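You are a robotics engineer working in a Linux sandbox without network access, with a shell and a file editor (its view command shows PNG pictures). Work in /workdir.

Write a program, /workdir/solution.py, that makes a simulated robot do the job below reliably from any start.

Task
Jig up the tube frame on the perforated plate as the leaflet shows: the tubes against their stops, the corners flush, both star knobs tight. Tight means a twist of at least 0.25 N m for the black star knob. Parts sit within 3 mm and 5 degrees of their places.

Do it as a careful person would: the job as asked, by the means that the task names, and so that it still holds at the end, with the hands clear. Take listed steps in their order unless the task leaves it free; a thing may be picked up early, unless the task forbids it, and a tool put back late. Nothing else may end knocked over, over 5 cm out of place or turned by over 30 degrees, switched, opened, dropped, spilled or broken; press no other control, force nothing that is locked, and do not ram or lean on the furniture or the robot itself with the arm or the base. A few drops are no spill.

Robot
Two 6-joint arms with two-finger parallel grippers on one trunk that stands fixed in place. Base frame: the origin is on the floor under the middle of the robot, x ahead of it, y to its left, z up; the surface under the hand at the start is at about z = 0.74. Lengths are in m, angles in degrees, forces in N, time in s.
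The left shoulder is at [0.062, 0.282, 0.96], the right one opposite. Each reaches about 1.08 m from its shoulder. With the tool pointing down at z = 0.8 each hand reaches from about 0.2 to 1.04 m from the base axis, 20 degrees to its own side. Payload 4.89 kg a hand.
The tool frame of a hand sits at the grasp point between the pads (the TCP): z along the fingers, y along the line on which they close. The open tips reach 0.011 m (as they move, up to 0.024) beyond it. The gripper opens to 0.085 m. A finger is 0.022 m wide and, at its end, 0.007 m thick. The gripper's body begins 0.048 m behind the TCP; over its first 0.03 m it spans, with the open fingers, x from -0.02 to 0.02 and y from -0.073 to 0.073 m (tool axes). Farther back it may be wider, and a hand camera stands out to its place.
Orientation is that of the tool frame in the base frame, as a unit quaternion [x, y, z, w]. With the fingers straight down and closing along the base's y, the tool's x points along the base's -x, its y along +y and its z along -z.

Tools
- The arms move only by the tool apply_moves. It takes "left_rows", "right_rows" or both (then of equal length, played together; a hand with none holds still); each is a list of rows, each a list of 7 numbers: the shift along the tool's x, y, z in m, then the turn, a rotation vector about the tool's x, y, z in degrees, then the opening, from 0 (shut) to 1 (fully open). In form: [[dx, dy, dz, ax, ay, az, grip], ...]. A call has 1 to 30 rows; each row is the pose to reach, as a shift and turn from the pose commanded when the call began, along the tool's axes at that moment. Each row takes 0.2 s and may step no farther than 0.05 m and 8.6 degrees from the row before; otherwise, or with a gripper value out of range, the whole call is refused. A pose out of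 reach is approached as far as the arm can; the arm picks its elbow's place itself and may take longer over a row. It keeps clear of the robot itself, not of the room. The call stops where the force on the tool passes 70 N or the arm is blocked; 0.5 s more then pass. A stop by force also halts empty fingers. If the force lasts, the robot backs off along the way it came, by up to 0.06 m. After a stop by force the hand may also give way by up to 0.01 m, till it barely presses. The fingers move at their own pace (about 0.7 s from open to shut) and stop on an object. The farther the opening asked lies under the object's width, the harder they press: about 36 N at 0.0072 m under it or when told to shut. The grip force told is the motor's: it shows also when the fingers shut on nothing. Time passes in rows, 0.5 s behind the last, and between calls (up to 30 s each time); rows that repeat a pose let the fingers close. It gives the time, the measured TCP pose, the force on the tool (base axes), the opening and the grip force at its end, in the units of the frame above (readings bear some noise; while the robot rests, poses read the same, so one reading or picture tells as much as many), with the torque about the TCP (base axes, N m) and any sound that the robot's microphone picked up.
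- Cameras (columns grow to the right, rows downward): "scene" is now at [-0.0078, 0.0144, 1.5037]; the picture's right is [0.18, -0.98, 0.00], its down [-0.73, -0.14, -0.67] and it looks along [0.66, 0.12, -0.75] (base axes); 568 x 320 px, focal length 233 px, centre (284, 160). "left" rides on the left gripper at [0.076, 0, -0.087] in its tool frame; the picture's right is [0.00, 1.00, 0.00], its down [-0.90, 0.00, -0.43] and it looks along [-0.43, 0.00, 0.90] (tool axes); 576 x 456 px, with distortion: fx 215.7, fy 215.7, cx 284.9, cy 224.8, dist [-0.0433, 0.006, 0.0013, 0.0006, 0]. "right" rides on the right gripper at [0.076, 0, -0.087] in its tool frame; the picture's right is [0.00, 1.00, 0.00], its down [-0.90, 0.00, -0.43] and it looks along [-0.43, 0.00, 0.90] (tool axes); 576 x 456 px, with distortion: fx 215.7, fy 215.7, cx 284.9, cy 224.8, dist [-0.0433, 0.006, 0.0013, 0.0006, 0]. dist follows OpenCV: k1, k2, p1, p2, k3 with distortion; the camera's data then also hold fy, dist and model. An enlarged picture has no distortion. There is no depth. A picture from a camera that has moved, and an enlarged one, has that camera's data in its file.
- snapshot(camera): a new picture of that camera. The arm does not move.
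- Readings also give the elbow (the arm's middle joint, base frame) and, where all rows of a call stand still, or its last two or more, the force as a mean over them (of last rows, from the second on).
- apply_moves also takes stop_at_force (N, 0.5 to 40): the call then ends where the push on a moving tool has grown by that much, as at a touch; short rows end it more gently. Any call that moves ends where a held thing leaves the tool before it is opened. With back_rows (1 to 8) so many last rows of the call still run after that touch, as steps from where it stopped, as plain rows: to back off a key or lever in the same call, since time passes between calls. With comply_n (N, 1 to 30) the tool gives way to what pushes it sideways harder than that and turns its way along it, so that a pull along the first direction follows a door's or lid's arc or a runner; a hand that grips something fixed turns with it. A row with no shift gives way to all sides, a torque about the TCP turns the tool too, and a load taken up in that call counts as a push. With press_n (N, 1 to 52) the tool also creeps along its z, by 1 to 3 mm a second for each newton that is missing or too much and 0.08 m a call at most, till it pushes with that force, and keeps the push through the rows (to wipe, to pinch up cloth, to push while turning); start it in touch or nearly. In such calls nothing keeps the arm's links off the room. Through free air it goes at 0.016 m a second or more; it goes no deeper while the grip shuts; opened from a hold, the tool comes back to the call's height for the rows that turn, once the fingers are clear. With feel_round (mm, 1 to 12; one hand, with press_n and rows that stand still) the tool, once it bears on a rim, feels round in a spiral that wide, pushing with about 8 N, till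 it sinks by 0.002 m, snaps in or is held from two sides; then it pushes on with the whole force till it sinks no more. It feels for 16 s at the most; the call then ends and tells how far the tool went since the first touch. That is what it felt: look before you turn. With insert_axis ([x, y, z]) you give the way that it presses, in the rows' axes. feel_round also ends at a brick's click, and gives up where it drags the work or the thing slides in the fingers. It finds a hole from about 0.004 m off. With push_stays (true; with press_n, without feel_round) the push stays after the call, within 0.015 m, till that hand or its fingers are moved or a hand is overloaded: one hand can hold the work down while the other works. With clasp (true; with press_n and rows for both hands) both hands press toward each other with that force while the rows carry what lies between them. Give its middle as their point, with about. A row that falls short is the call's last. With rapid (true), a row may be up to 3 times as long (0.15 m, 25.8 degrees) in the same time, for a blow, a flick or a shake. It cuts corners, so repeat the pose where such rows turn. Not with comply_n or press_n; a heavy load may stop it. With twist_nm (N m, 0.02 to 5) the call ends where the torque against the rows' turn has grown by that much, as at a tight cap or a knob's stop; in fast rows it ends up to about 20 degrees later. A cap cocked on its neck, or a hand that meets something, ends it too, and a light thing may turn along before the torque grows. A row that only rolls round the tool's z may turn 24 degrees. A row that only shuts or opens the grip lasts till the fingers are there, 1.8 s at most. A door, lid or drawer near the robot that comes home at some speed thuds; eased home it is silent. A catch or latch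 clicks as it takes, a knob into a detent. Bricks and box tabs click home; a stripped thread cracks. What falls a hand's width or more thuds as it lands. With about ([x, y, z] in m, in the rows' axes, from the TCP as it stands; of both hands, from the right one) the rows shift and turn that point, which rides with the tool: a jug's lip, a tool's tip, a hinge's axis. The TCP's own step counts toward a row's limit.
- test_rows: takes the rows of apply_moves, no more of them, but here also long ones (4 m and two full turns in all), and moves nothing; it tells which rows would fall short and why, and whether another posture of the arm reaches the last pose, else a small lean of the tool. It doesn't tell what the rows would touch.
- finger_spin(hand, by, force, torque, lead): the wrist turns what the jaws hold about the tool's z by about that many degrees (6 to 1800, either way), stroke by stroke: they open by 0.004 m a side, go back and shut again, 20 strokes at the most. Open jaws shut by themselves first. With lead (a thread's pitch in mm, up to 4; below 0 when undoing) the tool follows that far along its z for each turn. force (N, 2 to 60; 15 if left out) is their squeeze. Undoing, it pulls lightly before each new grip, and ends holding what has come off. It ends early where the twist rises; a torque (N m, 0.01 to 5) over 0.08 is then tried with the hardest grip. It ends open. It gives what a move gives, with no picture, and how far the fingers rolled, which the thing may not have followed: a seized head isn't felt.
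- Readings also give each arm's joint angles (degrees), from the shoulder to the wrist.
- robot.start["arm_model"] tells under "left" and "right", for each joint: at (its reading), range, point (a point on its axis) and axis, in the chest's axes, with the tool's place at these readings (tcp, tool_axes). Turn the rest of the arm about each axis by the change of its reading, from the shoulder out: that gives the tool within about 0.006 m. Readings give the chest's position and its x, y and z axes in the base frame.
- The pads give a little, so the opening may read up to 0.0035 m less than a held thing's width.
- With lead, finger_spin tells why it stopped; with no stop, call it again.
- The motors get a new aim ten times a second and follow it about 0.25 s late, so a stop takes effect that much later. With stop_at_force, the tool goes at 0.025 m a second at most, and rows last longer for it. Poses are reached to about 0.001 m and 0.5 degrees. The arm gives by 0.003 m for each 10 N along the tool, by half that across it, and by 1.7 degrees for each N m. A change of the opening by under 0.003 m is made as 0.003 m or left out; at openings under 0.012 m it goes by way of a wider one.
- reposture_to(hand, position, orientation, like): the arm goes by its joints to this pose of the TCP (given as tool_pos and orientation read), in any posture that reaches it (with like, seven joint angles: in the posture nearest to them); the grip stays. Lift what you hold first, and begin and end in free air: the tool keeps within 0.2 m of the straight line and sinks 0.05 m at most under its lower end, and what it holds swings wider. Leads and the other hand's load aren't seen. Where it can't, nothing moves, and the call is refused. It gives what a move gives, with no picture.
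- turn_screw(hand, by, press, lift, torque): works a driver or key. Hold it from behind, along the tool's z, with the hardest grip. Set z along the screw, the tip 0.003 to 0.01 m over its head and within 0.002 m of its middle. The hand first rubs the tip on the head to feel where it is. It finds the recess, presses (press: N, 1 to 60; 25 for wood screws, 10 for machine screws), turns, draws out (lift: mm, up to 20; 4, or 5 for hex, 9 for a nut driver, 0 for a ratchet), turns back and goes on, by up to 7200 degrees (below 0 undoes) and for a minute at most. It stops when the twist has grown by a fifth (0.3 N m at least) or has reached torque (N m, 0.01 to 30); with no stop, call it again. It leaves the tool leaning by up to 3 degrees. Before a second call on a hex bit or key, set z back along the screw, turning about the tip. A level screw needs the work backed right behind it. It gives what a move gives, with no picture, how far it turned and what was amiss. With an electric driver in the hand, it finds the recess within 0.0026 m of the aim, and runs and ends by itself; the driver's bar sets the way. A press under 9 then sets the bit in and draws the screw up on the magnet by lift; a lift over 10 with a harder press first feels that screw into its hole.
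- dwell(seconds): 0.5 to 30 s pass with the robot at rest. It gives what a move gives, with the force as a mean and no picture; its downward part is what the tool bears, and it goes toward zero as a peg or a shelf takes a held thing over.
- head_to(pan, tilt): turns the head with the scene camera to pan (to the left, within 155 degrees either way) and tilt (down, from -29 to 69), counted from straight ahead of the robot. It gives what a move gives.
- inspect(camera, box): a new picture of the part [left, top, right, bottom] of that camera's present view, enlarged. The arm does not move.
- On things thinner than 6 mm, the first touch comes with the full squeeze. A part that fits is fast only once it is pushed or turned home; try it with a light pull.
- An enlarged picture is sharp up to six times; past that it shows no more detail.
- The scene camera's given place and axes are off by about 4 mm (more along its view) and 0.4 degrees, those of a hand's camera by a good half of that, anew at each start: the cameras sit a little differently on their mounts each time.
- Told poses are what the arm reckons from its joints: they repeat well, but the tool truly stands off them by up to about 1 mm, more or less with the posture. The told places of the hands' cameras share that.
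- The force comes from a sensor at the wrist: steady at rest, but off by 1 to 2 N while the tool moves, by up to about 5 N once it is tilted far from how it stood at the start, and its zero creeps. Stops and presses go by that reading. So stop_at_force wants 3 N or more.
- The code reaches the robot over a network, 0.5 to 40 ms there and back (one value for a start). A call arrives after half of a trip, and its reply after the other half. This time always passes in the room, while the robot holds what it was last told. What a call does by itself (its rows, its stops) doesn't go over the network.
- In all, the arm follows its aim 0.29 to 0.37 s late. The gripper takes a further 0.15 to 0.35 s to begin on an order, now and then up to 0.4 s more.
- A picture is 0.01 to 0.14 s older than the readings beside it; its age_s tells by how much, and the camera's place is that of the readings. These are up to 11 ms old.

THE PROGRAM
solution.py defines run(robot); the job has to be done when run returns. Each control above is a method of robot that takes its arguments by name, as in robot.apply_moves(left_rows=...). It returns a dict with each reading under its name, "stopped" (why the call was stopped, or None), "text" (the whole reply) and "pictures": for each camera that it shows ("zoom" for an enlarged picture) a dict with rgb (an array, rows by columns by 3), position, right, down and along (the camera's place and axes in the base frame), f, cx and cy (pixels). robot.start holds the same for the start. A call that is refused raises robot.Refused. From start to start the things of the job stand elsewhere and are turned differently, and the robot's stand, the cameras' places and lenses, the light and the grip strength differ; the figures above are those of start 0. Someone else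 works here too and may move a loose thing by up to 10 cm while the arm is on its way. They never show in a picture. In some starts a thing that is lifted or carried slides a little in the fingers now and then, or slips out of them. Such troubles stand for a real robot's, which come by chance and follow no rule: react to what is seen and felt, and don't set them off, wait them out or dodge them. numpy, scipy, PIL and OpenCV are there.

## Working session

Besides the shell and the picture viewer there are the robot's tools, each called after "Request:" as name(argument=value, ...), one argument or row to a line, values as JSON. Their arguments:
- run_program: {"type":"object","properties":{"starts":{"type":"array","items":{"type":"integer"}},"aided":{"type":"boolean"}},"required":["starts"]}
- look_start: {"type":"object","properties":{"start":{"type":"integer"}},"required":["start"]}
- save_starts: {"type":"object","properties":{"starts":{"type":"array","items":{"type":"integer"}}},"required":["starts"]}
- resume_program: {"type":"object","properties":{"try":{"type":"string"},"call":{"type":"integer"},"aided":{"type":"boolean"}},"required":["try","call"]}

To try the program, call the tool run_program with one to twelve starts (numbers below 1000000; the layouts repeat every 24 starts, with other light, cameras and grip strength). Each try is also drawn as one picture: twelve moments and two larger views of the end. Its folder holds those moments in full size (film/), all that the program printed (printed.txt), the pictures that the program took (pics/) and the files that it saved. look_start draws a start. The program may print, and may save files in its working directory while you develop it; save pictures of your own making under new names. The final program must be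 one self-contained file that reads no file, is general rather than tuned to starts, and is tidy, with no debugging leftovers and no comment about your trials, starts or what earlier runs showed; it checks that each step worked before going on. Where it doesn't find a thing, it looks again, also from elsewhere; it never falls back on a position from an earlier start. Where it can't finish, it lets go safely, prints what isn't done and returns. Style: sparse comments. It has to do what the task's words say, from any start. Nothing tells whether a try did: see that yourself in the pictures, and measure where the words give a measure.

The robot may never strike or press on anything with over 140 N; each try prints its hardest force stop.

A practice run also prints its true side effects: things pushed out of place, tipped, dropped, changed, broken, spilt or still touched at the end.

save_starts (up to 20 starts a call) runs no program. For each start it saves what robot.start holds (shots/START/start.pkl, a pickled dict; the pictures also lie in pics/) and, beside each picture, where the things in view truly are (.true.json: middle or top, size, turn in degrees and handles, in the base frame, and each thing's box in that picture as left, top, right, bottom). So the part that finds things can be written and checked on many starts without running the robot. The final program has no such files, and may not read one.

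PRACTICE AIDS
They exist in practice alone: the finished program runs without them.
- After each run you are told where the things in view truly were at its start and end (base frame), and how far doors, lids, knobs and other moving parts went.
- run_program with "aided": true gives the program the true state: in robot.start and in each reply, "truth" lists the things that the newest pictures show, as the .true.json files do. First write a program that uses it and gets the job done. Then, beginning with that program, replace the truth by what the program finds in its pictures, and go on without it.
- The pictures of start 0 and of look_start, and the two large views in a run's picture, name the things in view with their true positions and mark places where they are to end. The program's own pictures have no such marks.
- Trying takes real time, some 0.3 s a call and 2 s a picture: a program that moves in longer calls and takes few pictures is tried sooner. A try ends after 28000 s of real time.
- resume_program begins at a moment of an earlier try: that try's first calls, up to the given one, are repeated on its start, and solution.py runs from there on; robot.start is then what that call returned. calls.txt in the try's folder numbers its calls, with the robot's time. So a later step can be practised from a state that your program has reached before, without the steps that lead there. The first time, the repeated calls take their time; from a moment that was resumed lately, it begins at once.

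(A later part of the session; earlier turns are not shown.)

Request:
run_program(
  starts=[84,85,86,87,88,89,90,91,92,93,94,95],
)

```text
start 84: the program ran to its end; ended at 1182 s after 653 calls; force stops 0; side effects: none; picture: runs/040_start84/film.png
truly, at the start (base frame, m): silver stop middle [0.57, 0.23, 0.766], turned -90.0 degrees; silver stop middle [0.564, 0.14, 0.76], turned -17.0 degrees; silver stop middle [0.62, 0.23, 0.766], turned -90.0 degrees; silver stop middle [0.612, 0.14, 0.76], turned -52.0 degrees; silver stop middle [0.67, 0.23, 0.766], turned -90.0 degrees; silver stop middle [0.67, 0.18, 0.766], turned -90.0 degrees; brass locating pin middle [0.789, 0.235, 0.751], turned -90.0 degrees; brass locating pin middle [0.552, -0.004, 0.764], turned 9.0 degrees; long square tube middle [0.697, -0.261, 0.752], turned -172.0 degrees; short square tube middle [0.617, -0.428, 0.752], turned 5.0 degrees; orange clamp bar middle [0.655, 0.305, 0.746], turned -83.0 degrees; thrust ring middle [0.836, 0.339, 0.744], turned 145.0 degrees; long square tube middle [0.69, -0.334, 0.752], turned 1.0 degrees; short square tube middle [0.829, -0.421, 0.752], turned 9.0 degrees; orange clamp bar middle [0.709, 0.449, 0.746], turned 60.0 degrees; thrust ring middle [0.589, 0.384, 0.744], turned -116.0 degrees
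truly, at the end (base frame, m): silver stop middle [0.795, -0.15, 0.784], turned -127.0 degrees; silver stop middle [0.595, -0.15, 0.784], turned -92.0 degrees; silver stop middle [0.795, 0.05, 0.784], turned -98.0 degrees; silver stop middle [0.595, 0.05, 0.784], turned -112.0 degrees; silver stop middle [0.695, -0.2, 0.784], turned -90.0 degrees; silver stop middle [0.695, 0.1, 0.784], turned -81.0 degrees; brass locating pin middle [0.745, -0.05, 0.788], turned -169.0 degrees; brass locating pin middle [0.645, -0.05, 0.788], turned 32.0 degrees; long square tube middle [0.77, -0.049, 0.794], turned -90.0 degrees; short square tube middle [0.695, -0.175, 0.794], turned 0.0 degrees; orange clamp bar middle [0.696, 0.05, 0.813], turned -90.0 degrees; thrust ring middle [0.695, 0.049, 0.823], turned 115.0 degrees; long square tube middle [0.62, -0.05, 0.794], turned 90.0 degrees; short square tube middle [0.694, 0.075, 0.794], turned 0.0 degrees; orange clamp bar middle [0.695, -0.15, 0.813], turned 90.0 degrees; thrust ring middle [0.695, -0.15, 0.823], turned -151.0 degrees
stopped in row 4 (right hand): the held thing left the tool; the commanded pose is now the measured one; looking again
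something is in the way of the bar; looking again
stopped in row 5 (left hand): the held thing left the tool; the commanded pose is now the measured one; looking again
stopped in row 3 (left hand): the held thing left the tool; the commanded pose is now the measured one; looking again
The frame is jigged up and both knobs are tight.

start 85: the program ran to its end; ended at 869 s after 465 calls; force stops 0; side effects: none; picture: runs/040_start85/film.png
truly, at the start (base frame, m): silver stop middle [0.557, 0.408, 0.752], turned 90.0 degrees; silver stop middle [0.61, 0.34, 0.76], turned -75.0 degrees; silver stop middle [0.67, 0.43, 0.766], turned -90.0 degrees; silver stop middle [0.67, 0.38, 0.766], turned -90.0 degrees; silver stop middle [0.72, 0.43, 0.766], turned -90.0 degrees; silver stop middle [0.72, 0.38, 0.766], turned -90.0 degrees; brass locating pin middle [0.622, 0.559, 0.764], turned -179.0 degrees; brass locating pin middle [0.94, 0.484, 0.764], turned -98.0 degrees; long square tube middle [0.772, -0.072, 0.752], turned 9.0 degrees; short square tube middle [0.68, -0.31, 0.752], turned 160.0 degrees; orange clamp bar middle [0.645, 0.509, 0.746], turned -90.0 degrees; thrust ring middle [0.978, 0.401, 0.744], turned 158.0 degrees; long square tube middle [0.74, -0.134, 0.752], turned 1.0 degrees; short square tube middle [0.992, -0.169, 0.752], turned -41.0 degrees; orange clamp bar middle [0.736, 0.631, 0.746], turned 45.0 degrees; thrust ring middle [0.952, 0.604, 0.744], turned -6.0 degrees
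truly, at the end (base frame, m): silver stop middle [0.845, 0.05, 0.784], turned 18.0 degrees; silver stop middle [0.645, 0.25, 0.784], turned 0.0 degrees; silver stop middle [0.845, 0.25, 0.784], turned -102.0 degrees; silver stop middle [0.645, 0.05, 0.784], turned -113.0 degrees; silver stop middle [0.745, 0.0, 0.784], turned -148.0 degrees; silver stop middle [0.745, 0.3, 0.784], turned -79.0 degrees; brass locating pin middle [0.795, 0.15, 0.788], turned 151.0 degrees; brass locating pin middle [0.695, 0.15, 0.788], turned -128.0 degrees; long square tube middle [0.82, 0.15, 0.794], turned -90.0 degrees; short square tube middle [0.745, 0.276, 0.794], turned 180.0 degrees; orange clamp bar middle [0.746, 0.25, 0.813], turned -90.0 degrees; thrust ring middle [0.745, 0.05, 0.823], turned 143.0 degrees; long square tube middle [0.67, 0.15, 0.794], turned -90.0 degrees; short square tube middle [0.745, 0.025, 0.794], turned 1.0 degrees; orange clamp bar middle [0.745, 0.05, 0.813], turned 90.0 degrees; drilled cross plate middle [0.745, 0.15, 0.795], turned 90.0 degrees
The frame is jigged up and both knobs are tight.

start 86: the program ran to its end; ended at 797 s after 445 calls; force stops 0; side effects: none; picture: runs/040_start86/film.png
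truly, at the start (base frame, m): silver stop middle [0.52, 0.23, 0.766], turned -90.0 degrees; silver stop middle [0.508, 0.105, 0.76], turned -57.0 degrees; silver stop middle [0.522, 0.284, 0.76], turned 90.0 degrees; silver stop middle [0.57, 0.18, 0.766], turned -90.0 degrees; silver stop middle [0.62, 0.23, 0.766], turned -90.0 degrees; silver stop middle [0.62, 0.18, 0.766], turned -90.0 degrees; brass locating pin middle [0.696, 0.361, 0.764], turned -5.0 degrees; brass locating pin middle [0.789, 0.022, 0.764], turned 113.0 degrees; long square tube middle [0.667, -0.258, 0.752], turned -6.0 degrees; short square tube middle [0.606, -0.427, 0.752], turned 144.0 degrees; orange clamp bar middle [0.8, 0.495, 0.746], turned 140.0 degrees; thrust ring middle [0.597, 0.322, 0.744], turned -98.0 degrees; long square tube middle [0.615, -0.333, 0.752], turned -3.0 degrees; short square tube middle [0.763, -0.409, 0.752], turned -166.0 degrees; orange clamp bar middle [0.574, 0.383, 0.746], turned -98.0 degrees; thrust ring middle [0.607, 0.443, 0.744], turned 179.0 degrees
truly, at the end (base frame, m): silver stop middle [0.745, 0.05, 0.784], turned -113.0 degrees; silver stop middle [0.545, 0.05, 0.784], turned -18.0 degrees; silver stop middle [0.745, -0.15, 0.784], turned 58.0 degrees; silver stop middle [0.545, -0.15, 0.784], turned -104.0 degrees; silver stop middle [0.645, -0.2, 0.784], turned -90.0 degrees; silver stop middle [0.645, 0.1, 0.784], turned -80.0 degrees; brass locating pin middle [0.695, -0.05, 0.788], turned -43.0 degrees; brass locating pin middle [0.595, -0.05, 0.788], turned 83.0 degrees; long square tube middle [0.57, -0.051, 0.794], turned 90.0 degrees; short square tube middle [0.645, -0.175, 0.794], turned -180.0 degrees; orange clamp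 bar middle [0.645, -0.151, 0.813], turned 90.0 degrees; thrust ring middle [0.644, 0.05, 0.823], turned -121.0 degrees; long square tube middle [0.72, -0.05, 0.794], turned 90.0 degrees; short square tube middle [0.646, 0.075, 0.794], turned 179.0 degrees; orange clamp bar middle [0.645, 0.05, 0.813], turned -90.0 degrees; thrust ring middle [0.645, -0.15, 0.823], turned 127.0 degrees
The frame is jigged up and both knobs are tight.

start 87: the program ran to its end; ended at 1090 s after 585 calls; force stops 0; side effects: none; picture: runs/040_start87/film.png
truly, at the start (base frame, m): silver stop middle [0.579, 0.407, 0.76], turned -102.0 degrees; silver stop middle [0.584, 0.32, 0.76], turned 153.0 degrees; silver stop middle [0.67, 0.38, 0.766], turned -90.0 degrees; silver stop middle [0.67, 0.33, 0.766], turned -90.0 degrees; silver stop middle [0.72, 0.38, 0.766], turned -90.0 degrees; silver stop middle [0.72, 0.33, 0.766], turned -90.0 degrees; brass locating pin middle [0.829, 0.567, 0.764], turned 145.0 degrees; brass locating pin middle [0.785, 0.463, 0.764], turned 132.0 degrees; long square tube middle [0.776, -0.107, 0.752], turned 10.0 degrees; short square tube middle [0.642, -0.253, 0.752], turned 4.0 degrees; orange clamp bar middle [0.652, 0.487, 0.746], turned -97.0 degrees; thrust ring middle [0.776, 0.521, 0.744], turned -117.0 degrees; long square tube middle [0.758, -0.19, 0.752], turned -3.0 degrees; short square tube middle [0.882, -0.274, 0.752], turned -6.0 degrees; orange clamp bar middle [0.698, 0.638, 0.746], turned -175.0 degrees; thrust ring middle [0.94, 0.365, 0.744], turned 138.0 degrees
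truly, at the end (base frame, m): silver stop middle [0.845, 0.2, 0.784], turned -110.0 degrees; silver stop middle [0.645, 0.0, 0.784], turned 126.0 degrees; silver stop middle [0.845, 0.0, 0.784], turned 42.0 degrees; silver stop middle [0.645, 0.2, 0.784], turned -124.0 degrees; silver stop middle [0.745, -0.05, 0.784], turned -144.0 degrees; silver stop middle [0.745, 0.25, 0.784], turned -156.0 degrees; brass locating pin middle [0.795, 0.1, 0.788], turned 107.0 degrees; brass locating pin middle [0.695, 0.1, 0.788], turned 105.0 degrees; long square tube middle [0.67, 0.099, 0.794], turned -90.0 degrees; short square tube middle [0.746, 0.225, 0.794], turned 0.0 degrees; orange clamp bar middle [0.745, 0.199, 0.813], turned -90.0 degrees; thrust ring middle [0.745, -0.001, 0.823], turned -155.0 degrees; long square tube middle [0.82, 0.099, 0.794], turned -90.0 degrees; short square tube middle [0.745, -0.026, 0.794], turned 0.0 degrees; orange clamp bar middle [0.745, 0.0, 0.813], turned 90.0 degrees; thrust ring middle [0.745, 0.199, 0.823], turned 122.0 degrees
stopped in row 6 (left hand): the held thing left the tool; the commanded pose is now the measured one; looking again
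stopped in row 5 (right hand): the held thing left the tool; the commanded pose is now the measured one; looking again
The frame is jigged up and both knobs are tight.

start 88: the program ran to its end; ended at 904 s after 501 calls; force stops 0; side effects: none; picture: runs/040_start88/film.png
truly, at the start (base frame, m): silver stop middle [0.52, 0.28, 0.766], turned -90.0 degrees; silver stop middle [0.515, 0.187, 0.76], turned 108.0 degrees; silver stop middle [0.57, 0.28, 0.766], turned -90.0 degrees; silver stop middle [0.57, 0.23, 0.766], turned -90.0 degrees; silver stop middle [0.62, 0.28, 0.766], turned -90.0 degrees; silver stop middle [0.62, 0.23, 0.766], turned -90.0 degrees; brass locating pin middle [0.778, 0.425, 0.764], turned -168.0 degrees; brass locating pin middle [0.721, 0.352, 0.764], turned 118.0 degrees; long square tube middle [0.63, -0.192, 0.752], turned -6.0 degrees; short square tube middle [0.545, -0.362, 0.752], turned 15.0 degrees; orange clamp bar middle [0.602, 0.356, 0.746], turned -93.0 degrees; thrust ring middle [0.706, 0.55, 0.744], turned -53.0 degrees; long square tube middle [0.7, -0.277, 0.752], turned -1.0 degrees; short square tube middle [0.711, -0.38, 0.752], turned -2.0 degrees; orange clamp bar middle [0.577, 0.441, 0.746], turned -94.0 degrees; thrust ring middle [0.88, 0.441, 0.744], turned -168.0 degrees
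truly, at the end (base frame, m): silver stop middle [0.745, -0.1, 0.784], turned -112.0 degrees; silver stop middle [0.545, 0.1, 0.784], turned 40.0 degrees; silver stop middle [0.745, 0.1, 0.784], turned -99.0 degrees; silver stop middle [0.545, -0.1, 0.784], turned -113.0 degrees; silver stop middle [0.645, -0.15, 0.784], turned -135.0 degrees; silver stop middle [0.645, 0.15, 0.784], turned -79.0 degrees; brass locating pin middle [0.695, 0.0, 0.788], turned 161.0 degrees; brass locating pin middle [0.595, 0.0, 0.788], turned 80.0 degrees; long square tube middle [0.57, 0.0, 0.794], turned 90.0 degrees; short square tube middle [0.645, 0.126, 0.794], turned 0.0 degrees; orange clamp bar middle [0.645, 0.099, 0.813], turned -90.0 degrees; thrust ring middle [0.645, -0.101, 0.823], turned -117.0 degrees; long square tube middle [0.72, 0.001, 0.794], turned 90.0 degrees; short square tube middle [0.645, -0.125, 0.794], turned 0.0 degrees; orange clamp bar middle [0.645, -0.1, 0.813], turned -90.0 degrees; drilled cross plate middle [0.645, 0.0, 0.795], turned 90.0 degrees
stopped in row 7 (left hand): the held thing left the tool; the commanded pose is now the measured one; looking again
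The frame is jigged up and both knobs are tight.

start 89: the program ran to its end; ended at 802 s after 448 calls; force stops 0; side effects: none; picture: runs/040_start89/film.png
truly, at the start (base frame, m): silver stop middle [0.542, 0.403, 0.76], turned -125.0 degrees; silver stop middle [0.57, 0.28, 0.766], turned -90.0 degrees; silver stop middle [0.62, 0.33, 0.766], turned -90.0 degrees; silver stop middle [0.62, 0.28, 0.766], turned -90.0 degrees; silver stop middle [0.67, 0.33, 0.766], turned -90.0 degrees; silver stop middle [0.67, 0.28, 0.766], turned -90.0 degrees; brass locating pin middle [0.944, 0.468, 0.764], turned 125.0 degrees; brass locating pin middle [0.752, 0.479, 0.764], turned 119.0 degrees; long square tube middle [0.726, -0.163, 0.752], turned 12.0 degrees; short square tube middle [0.61, -0.307, 0.752], turned -4.0 degrees; orange clamp bar middle [0.657, 0.402, 0.746], turned -93.0 degrees; thrust ring middle [0.826, 0.533, 0.744], turned -177.0 degrees; long square tube middle [0.657, -0.243, 0.752], turned -2.0 degrees; short square tube middle [0.885, -0.351, 0.752], turned -13.0 degrees; orange clamp bar middle [0.628, 0.53, 0.746], turned 74.0 degrees; thrust ring middle [0.752, 0.532, 0.744], turned -164.0 degrees
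truly, at the end (base frame, m): silver stop middle [0.795, -0.05, 0.784], turned -154.0 degrees; silver stop middle [0.595, 0.15, 0.784], turned -99.0 degrees; silver stop middle [0.795, 0.15, 0.784], turned -101.0 degrees; silver stop middle [0.595, -0.05, 0.784], turned -90.0 degrees; silver stop middle [0.695, -0.1, 0.784], turned -135.0 degrees; silver stop middle [0.695, 0.2, 0.784], turned -98.0 degrees; brass locating pin middle [0.745, 0.05, 0.788], turned 95.0 degrees; brass locating pin middle [0.645, 0.05, 0.788], turned 82.0 degrees; long square tube middle [0.77, 0.049, 0.794], turned -90.0 degrees; short square tube middle [0.694, 0.175, 0.794], turned 0.0 degrees; orange clamp bar middle [0.695, 0.15, 0.813], turned -90.0 degrees; thrust ring middle [0.695, -0.05, 0.823], turned 139.0 degrees; long square tube middle [0.62, 0.051, 0.794], turned 90.0 degrees; short square tube middle [0.694, -0.075, 0.794], turned 0.0 degrees; orange clamp bar middle [0.695, -0.05, 0.813], turned 90.0 degrees; thrust ring middle [0.695, 0.15, 0.823], turned 158.0 degrees
The frame is jigged up and both knobs are tight.

start 90: the program ran to its end; ended at 888 s after 492 calls; force stops 0; side effects: none; picture: runs/040_start90/film.png
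truly, at the start (base frame, m): silver stop middle [0.511, 0.397, 0.752], turned -90.0 degrees; silver stop middle [0.56, 0.34, 0.76], turned 96.0 degrees; silver stop middle [0.62, 0.43, 0.766], turned -90.0 degrees; silver stop middle [0.62, 0.38, 0.766], turned -90.0 degrees; silver stop middle [0.67, 0.43, 0.766], turned -90.0 degrees; silver stop middle [0.67, 0.38, 0.766], turned -90.0 degrees; brass locating pin middle [0.587, 0.666, 0.764], turned 130.0 degrees; brass locating pin middle [0.862, 0.406, 0.764], turned -121.0 degrees; long square tube middle [0.715, -0.044, 0.752], turned 8.0 degrees; short square tube middle [0.674, -0.264, 0.752], turned 174.0 degrees; orange clamp bar middle [0.607, 0.501, 0.746], turned -96.0 degrees; thrust ring middle [0.999, 0.357, 0.744], turned 109.0 degrees; long square tube middle [0.689, -0.156, 0.752], turned 8.0 degrees; short square tube middle [0.86, -0.167, 0.752], turned 86.0 degrees; orange clamp bar middle [0.604, 0.587, 0.746], turned -98.0 degrees; thrust ring middle [0.839, 0.616, 0.744], turned -68.0 degrees
truly, at the end (base frame, m): silver stop middle [0.795, 0.05, 0.784], turned 19.0 degrees; silver stop middle [0.595, 0.25, 0.784], turned -2.0 degrees; silver stop middle [0.795, 0.25, 0.784], turned -101.0 degrees; silver stop middle [0.595, 0.05, 0.784], turned -145.0 degrees; silver stop middle [0.695, 0.0, 0.784], turned -146.0 degrees; silver stop middle [0.695, 0.3, 0.784], turned -158.0 degrees; brass locating pin middle [0.745, 0.15, 0.788], turned 77.0 degrees; brass locating pin middle [0.645, 0.15, 0.788], turned -143.0 degrees; long square tube middle [0.62, 0.149, 0.794], turned -90.0 degrees; short square tube middle [0.694, 0.275, 0.794], turned 179.0 degrees; orange clamp bar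 middle [0.695, 0.249, 0.813], turned -90.0 degrees; thrust ring middle [0.696, 0.05, 0.823], turned 87.0 degrees; long square tube middle [0.77, 0.149, 0.794], turned -90.0 degrees; short square tube middle [0.695, 0.024, 0.794], turned 1.0 degrees; orange clamp bar middle [0.695, 0.05, 0.813], turned -90.0 degrees; thrust ring middle [0.695, 0.25, 0.823], turned -98.0 degrees
The frame is jigged up and both knobs are tight.

start 91: the program ran to its end; ended at 927 s after 513 calls; force stops 0; side effects: none; picture: runs/040_start91/film.png
truly, at the start (base frame, m): silver stop middle [0.413, 0.295, 0.76], turned 146.0 degrees; silver stop middle [0.448, 0.18, 0.76], turned 172.0 degrees; silver stop middle [0.52, 0.28, 0.766], turned -90.0 degrees; silver stop middle [0.52, 0.23, 0.766], turned -90.0 degrees; silver stop middle [0.57, 0.28, 0.766], turned -90.0 degrees; silver stop middle [0.57, 0.23, 0.766], turned -90.0 degrees; brass locating pin middle [0.724, 0.444, 0.764], turned -2.0 degrees; brass locating pin middle [0.757, 0.386, 0.764], turned 60.0 degrees; long square tube middle [0.63, -0.207, 0.752], turned 11.0 degrees; short square tube middle [0.457, -0.46, 0.752], turned -115.0 degrees; orange clamp bar middle [0.53, 0.355, 0.746], turned -91.0 degrees; thrust ring middle [0.434, 0.549, 0.744], turned 33.0 degrees; long square tube middle [0.581, -0.285, 0.752], turned -4.0 degrees; short square tube middle [0.627, -0.356, 0.752], turned 3.0 degrees; orange clamp bar middle [0.537, 0.439, 0.746], turned -85.0 degrees; thrust ring middle [0.675, 0.361, 0.744], turned 155.0 degrees
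truly, at the end (base frame, m): silver stop middle [0.695, -0.1, 0.784], turned -105.0 degrees; silver stop middle [0.495, 0.1, 0.784], turned 89.0 degrees; silver stop middle [0.695, 0.1, 0.784], turned -98.0 degrees; silver stop middle [0.495, -0.1, 0.784], turned -104.0 degrees; silver stop middle [0.595, -0.15, 0.784], turned -124.0 degrees; silver stop middle [0.595, 0.15, 0.784], turned -89.0 degrees; brass locating pin middle [0.645, 0.0, 0.788], turned -39.0 degrees; brass locating pin middle [0.545, 0.0, 0.788], turned 24.0 degrees; long square tube middle [0.52, 0.0, 0.794], turned 90.0 degrees; short square tube middle [0.595, -0.126, 0.794], turned -180.0 degrees; orange clamp bar middle [0.595, 0.1, 0.813], turned -90.0 degrees; thrust ring middle [0.595, -0.1, 0.823], turned -35.0 degrees; long square tube middle [0.67, -0.001, 0.794], turned 90.0 degrees; short square tube middle [0.595, 0.125, 0.794], turned -1.0 degrees; orange clamp bar middle [0.596, -0.1, 0.813], turned -90.0 degrees; thrust ring middle [0.594, 0.1, 0.823], turned 126.0 degrees
the stop was missed; looking again
The frame is jigged up and both knobs are tight.

start 92: the program ran to its end; ended at 906 s after 490 calls; force stops 0; side effects: none; picture: runs/040_start92/film.png
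truly, at the start (base frame, m): silver stop middle [0.578, 0.304, 0.76], turned 107.0 degrees; silver stop middle [0.575, 0.145, 0.76], turned 12.0 degrees; silver stop middle [0.67, 0.28, 0.766], turned -90.0 degrees; silver stop middle [0.692, 0.191, 0.76], turned 159.0 degrees; silver stop middle [0.72, 0.28, 0.766], turned -90.0 degrees; silver stop middle [0.72, 0.23, 0.766], turned -90.0 degrees; brass locating pin middle [0.656, 0.549, 0.764], turned -178.0 degrees; brass locating pin middle [0.984, 0.364, 0.764], turned -82.0 degrees; long square tube middle [0.754, -0.225, 0.752], turned -2.0 degrees; short square tube middle [0.626, -0.385, 0.752], turned -26.0 degrees; orange clamp bar middle [0.693, 0.357, 0.746], turned -94.0 degrees; thrust ring middle [0.581, 0.214, 0.744], turned 156.0 degrees; long square tube middle [0.757, -0.274, 0.752], turned -2.0 degrees; short square tube middle [0.978, -0.254, 0.752], turned 170.0 degrees; orange clamp bar middle [0.887, 0.558, 0.746], turned -65.0 degrees; thrust ring middle [0.704, 0.474, 0.744], turned 88.0 degrees
truly, at the end (base frame, m): silver stop middle [0.845, -0.1, 0.784], turned 84.0 degrees; silver stop middle [0.645, 0.1, 0.784], turned 5.0 degrees; silver stop middle [0.845, 0.1, 0.784], turned -104.0 degrees; silver stop middle [0.645, -0.1, 0.784], turned 95.0 degrees; silver stop middle [0.745, -0.15, 0.784], turned -135.0 degrees; silver stop middle [0.745, 0.15, 0.784], turned -99.0 degrees; brass locating pin middle [0.795, 0.0, 0.788], turned 136.0 degrees; brass locating pin middle [0.695, 0.0, 0.788], turned -112.0 degrees; long square tube middle [0.82, 0.001, 0.794], turned 90.0 degrees; short square tube middle [0.745, 0.125, 0.794], turned 0.0 degrees; orange clamp bar middle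 [0.745, 0.1, 0.813], turned -90.0 degrees; thrust ring middle [0.744, 0.1, 0.823], turned 134.0 degrees; long square tube middle [0.67, 0.001, 0.794], turned 90.0 degrees; short square tube middle [0.745, -0.125, 0.794], turned -180.0 degrees; orange clamp bar middle [0.745, -0.1, 0.813], turned -90.0 degrees; thrust ring middle [0.745, -0.1, 0.823], turned 42.0 degrees
stopped in row 4 (right hand): the held thing left the tool; the commanded pose is now the measured one; looking again
The frame is jigged up and both knobs are tight.

start 93: the program ran to its end; ended at 772 s after 441 calls; force stops 0; side effects: none; picture: runs/040_start93/film.png
truly, at the start (base frame, m): silver stop middle [0.52, 0.23, 0.766], turned -90.0 degrees; silver stop middle [0.52, 0.18, 0.766], turned -90.0 degrees; silver stop middle [0.57, 0.23, 0.766], turned -90.0 degrees; silver stop middle [0.57, 0.18, 0.766], turned -90.0 degrees; silver stop middle [0.707, 0.324, 0.76], turned 118.0 degrees; silver stop middle [0.62, 0.18, 0.766], turned -90.0 degrees; brass locating pin middle [0.463, 0.058, 0.764], turned 52.0 degrees; brass locating pin middle [0.923, 0.254, 0.764], turned 120.0 degrees; long square tube middle [0.651, -0.272, 0.752], turned 6.0 degrees; short square tube middle [0.573, -0.448, 0.752], turned -23.0 degrees; orange clamp bar middle [0.551, 0.3, 0.746], turned -87.0 degrees; thrust ring middle [0.734, 0.399, 0.744], turned 57.0 degrees; long square tube middle [0.67, -0.342, 0.752], turned 0.0 degrees; short square tube middle [0.837, -0.403, 0.752], turned -164.0 degrees; orange clamp bar middle [0.555, 0.455, 0.746], turned -46.0 degrees; thrust ring middle [0.785, 0.187, 0.744], turned 110.0 degrees
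truly, at the end (base frame, m): silver stop middle [0.745, -0.15, 0.784], turned -105.0 degrees; silver stop middle [0.545, 0.05, 0.784], turned -100.0 degrees; silver stop middle [0.645, -0.2, 0.784], turned -100.0 degrees; silver stop middle [0.545, -0.15, 0.784], turned -102.0 degrees; silver stop middle [0.745, 0.05, 0.784], turned 101.0 degrees; silver stop middle [0.645, 0.1, 0.784], turned -79.0 degrees; brass locating pin middle [0.595, -0.05, 0.788], turned 53.0 degrees; brass locating pin middle [0.695, -0.05, 0.788], turned 90.0 degrees; long square tube middle [0.72, -0.05, 0.794], turned 90.0 degrees; short square tube middle [0.645, -0.176, 0.794], turned 0.0 degrees; orange clamp bar middle [0.645, 0.05, 0.813], turned -90.0 degrees; thrust ring middle [0.644, -0.15, 0.823], turned 13.0 degrees; long square tube middle [0.57, -0.05, 0.794], turned 90.0 degrees; short square tube middle [0.645, 0.075, 0.794], turned 180.0 degrees; orange clamp bar middle [0.645, -0.15, 0.813], turned -90.0 degrees; thrust ring middle [0.646, 0.05, 0.823], turned 96.0 degrees
The frame is jigged up and both knobs are tight.

start 94: the program ran to its end; ended at 828 s after 454 calls; force stops 0; side effects: none; picture: runs/040_start94/film.png
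truly, at the start (base frame, m): silver stop middle [0.505, 0.401, 0.76], turned 103.0 degrees; silver stop middle [0.524, 0.28, 0.76], turned 128.0 degrees; silver stop middle [0.62, 0.33, 0.766], turned -90.0 degrees; silver stop middle [0.62, 0.28, 0.766], turned -90.0 degrees; silver stop middle [0.67, 0.33, 0.766], turned -90.0 degrees; silver stop middle [0.67, 0.28, 0.766], turned -90.0 degrees; brass locating pin middle [0.839, 0.464, 0.764], turned -55.0 degrees; brass locating pin middle [0.828, 0.372, 0.764], turned -174.0 degrees; long square tube middle [0.7, -0.147, 0.752], turned -5.0 degrees; short square tube middle [0.584, -0.301, 0.752], turned -16.0 degrees; orange clamp bar middle [0.625, 0.402, 0.746], turned -96.0 degrees; thrust ring middle [0.852, 0.518, 0.744], turned -38.0 degrees; long square tube middle [0.778, -0.223, 0.752], turned -5.0 degrees; short square tube middle [0.83, -0.302, 0.752], turned 166.0 degrees; orange clamp bar middle [0.598, 0.534, 0.746], turned 66.0 degrees; thrust ring middle [0.736, 0.563, 0.744], turned 80.0 degrees
truly, at the end (base frame, m): silver stop middle [0.795, -0.05, 0.784], turned 76.0 degrees; silver stop middle [0.595, -0.05, 0.784], turned 102.0 degrees; silver stop middle [0.795, 0.15, 0.784], turned -99.0 degrees; silver stop middle [0.595, 0.15, 0.784], turned -77.0 degrees; silver stop middle [0.695, -0.1, 0.784], turned -134.0 degrees; silver stop middle [0.695, 0.2, 0.784], turned -97.0 degrees; brass locating pin middle [0.745, 0.05, 0.788], turned -84.0 degrees; brass locating pin middle [0.645, 0.05, 0.788], turned 156.0 degrees; long square tube middle [0.62, 0.05, 0.794], turned 90.0 degrees; short square tube middle [0.695, 0.175, 0.794], turned 0.0 degrees; orange clamp bar middle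 [0.695, 0.15, 0.813], turned -90.0 degrees; long square tube middle [0.77, 0.051, 0.794], turned 90.0 degrees; short square tube middle [0.696, -0.075, 0.794], turned -180.0 degrees; orange clamp bar middle [0.696, -0.05, 0.813], turned 90.0 degrees; thrust ring middle [0.695, -0.05, 0.823], turned 30.0 degrees; drilled cross plate middle [0.695, 0.049, 0.795], turned -90.0 degrees
The frame is jigged up and both knobs are tight.

start 95: the program ran to its end; ended at 978 s after 502 calls; force stops 0; side effects: none; picture: runs/040_start95/film.png
truly, at the start (base frame, m): silver stop middle [0.62, 0.38, 0.766], turned -90.0 degrees; silver stop middle [0.62, 0.33, 0.766], turned -90.0 degrees; silver stop middle [0.67, 0.38, 0.766], turned -90.0 degrees; silver stop middle [0.666, 0.293, 0.76], turned -180.0 degrees; silver stop middle [0.849, 0.412, 0.76], turned 172.0 degrees; silver stop middle [0.72, 0.33, 0.766], turned -90.0 degrees; brass locating pin middle [0.607, 0.092, 0.764], turned 147.0 degrees; brass locating pin middle [0.893, 0.3, 0.764], turned 142.0 degrees; long square tube middle [0.742, -0.103, 0.752], turned -179.0 degrees; short square tube middle [0.741, -0.236, 0.752], turned -7.0 degrees; orange clamp bar middle [0.646, 0.446, 0.746], turned -94.0 degrees; thrust ring middle [0.699, 0.589, 0.744], turned 38.0 degrees; long square tube middle [0.71, -0.168, 0.752], turned -1.0 degrees; short square tube middle [0.91, -0.241, 0.752], turned -6.0 degrees; orange clamp bar middle [0.949, 0.525, 0.746], turned 93.0 degrees; thrust ring middle [0.8, 0.665, 0.744], turned -105.0 degrees
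truly, at the end (base frame, m): silver stop middle [0.745, -0.05, 0.784], turned -145.0 degrees; silver stop middle [0.645, 0.2, 0.784], turned -99.0 degrees; silver stop middle [0.745, 0.25, 0.784], turned -135.0 degrees; silver stop middle [0.845, 0.0, 0.784], turned -103.0 degrees; silver stop middle [0.845, 0.2, 0.784], turned 158.0 degrees; silver stop middle [0.645, 0.0, 0.784], turned -113.0 degrees; brass locating pin middle [0.695, 0.1, 0.788], turned 132.0 degrees; brass locating pin middle [0.795, 0.1, 0.788], turned 126.0 degrees; long square tube middle [0.67, 0.1, 0.794], turned 90.0 degrees; short square tube middle [0.746, 0.225, 0.794], turned -1.0 degrees; orange clamp bar middle [0.746, 0.2, 0.813], turned -90.0 degrees; thrust ring middle [0.745, 0.2, 0.823], turned 7.0 degrees; long square tube middle [0.82, 0.1, 0.794], turned -90.0 degrees; short square tube middle [0.744, -0.026, 0.794], turned 0.0 degrees; orange clamp bar middle [0.746, 0.0, 0.813], turned 90.0 degrees; thrust ring middle [0.745, 0.0, 0.823], turned -157.0 degrees
something is in the way of the bar; looking again
The frame is jigged up and both knobs are tight.
```

```bash
cd /workdir; bash -c 'python ends.py 040_start{84..95}'; cat ends.py; ls runs/040_start84; head -c 600 runs/040_start84/printed.txt
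```

```text
import sys,glob,cv2,numpy as np
rows=[]
for r in sys.argv[1:]:
    z=sorted(glob.glob(f'runs/{r}/pics/*_zoom.png'),key=lambda f:int(f.split('/')[-1].split('_')[0]))
    a=cv2.resize(cv2.imread(z[-1]),(380,300))
    s=cv2.imread(sorted(glob.glob(f'runs/{r}/film/*.png'))[-1]); h,w=s.shape[:2]
    hsv=cv2.cvtColor(s,cv2.COLOR_BGR2HSV); m=(hsv[...,0]>5)&(hsv[...,0]<16)&(hsv[...,1]>170)&(hsv[...,2]>110)
    y,x=np.median(np.argwhere(m),0).astype(int) if m.any() else (h//2,w//2); k=w//11
    c=cv2.resize(s[max(y-k,0):y+k,max(x-k,0):x+k],(300,300),interpolation=cv2.INTER_CUBIC)
    im=np.hstack([a,c]); cv2.putText(im,r,(4,16),0,.6,(255,0,255),2); rows.append(im)
while len(rows)%2: rows.append(rows[0]*0)
cv2.imwrite('v/ends.png',np.vstack([np.hstack(rows[i:i+2]) for i in range(0,len(rows),2)]))
calls.txt
film
film.png
pics
printed.txt
solution.py
stopped in row 4 (right hand): the held thing left the tool; the commanded pose is now the measured one; looking again
something is in the way of the bar; looking again
stopped in row 5 (left hand): the held thing left the tool; the commanded pose is now the measured one; looking again
stopped in row 3 (left hand): the held thing left the tool; the commanded pose is now the measured one; looking again
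The frame is jigged up and both knobs are tight.
```

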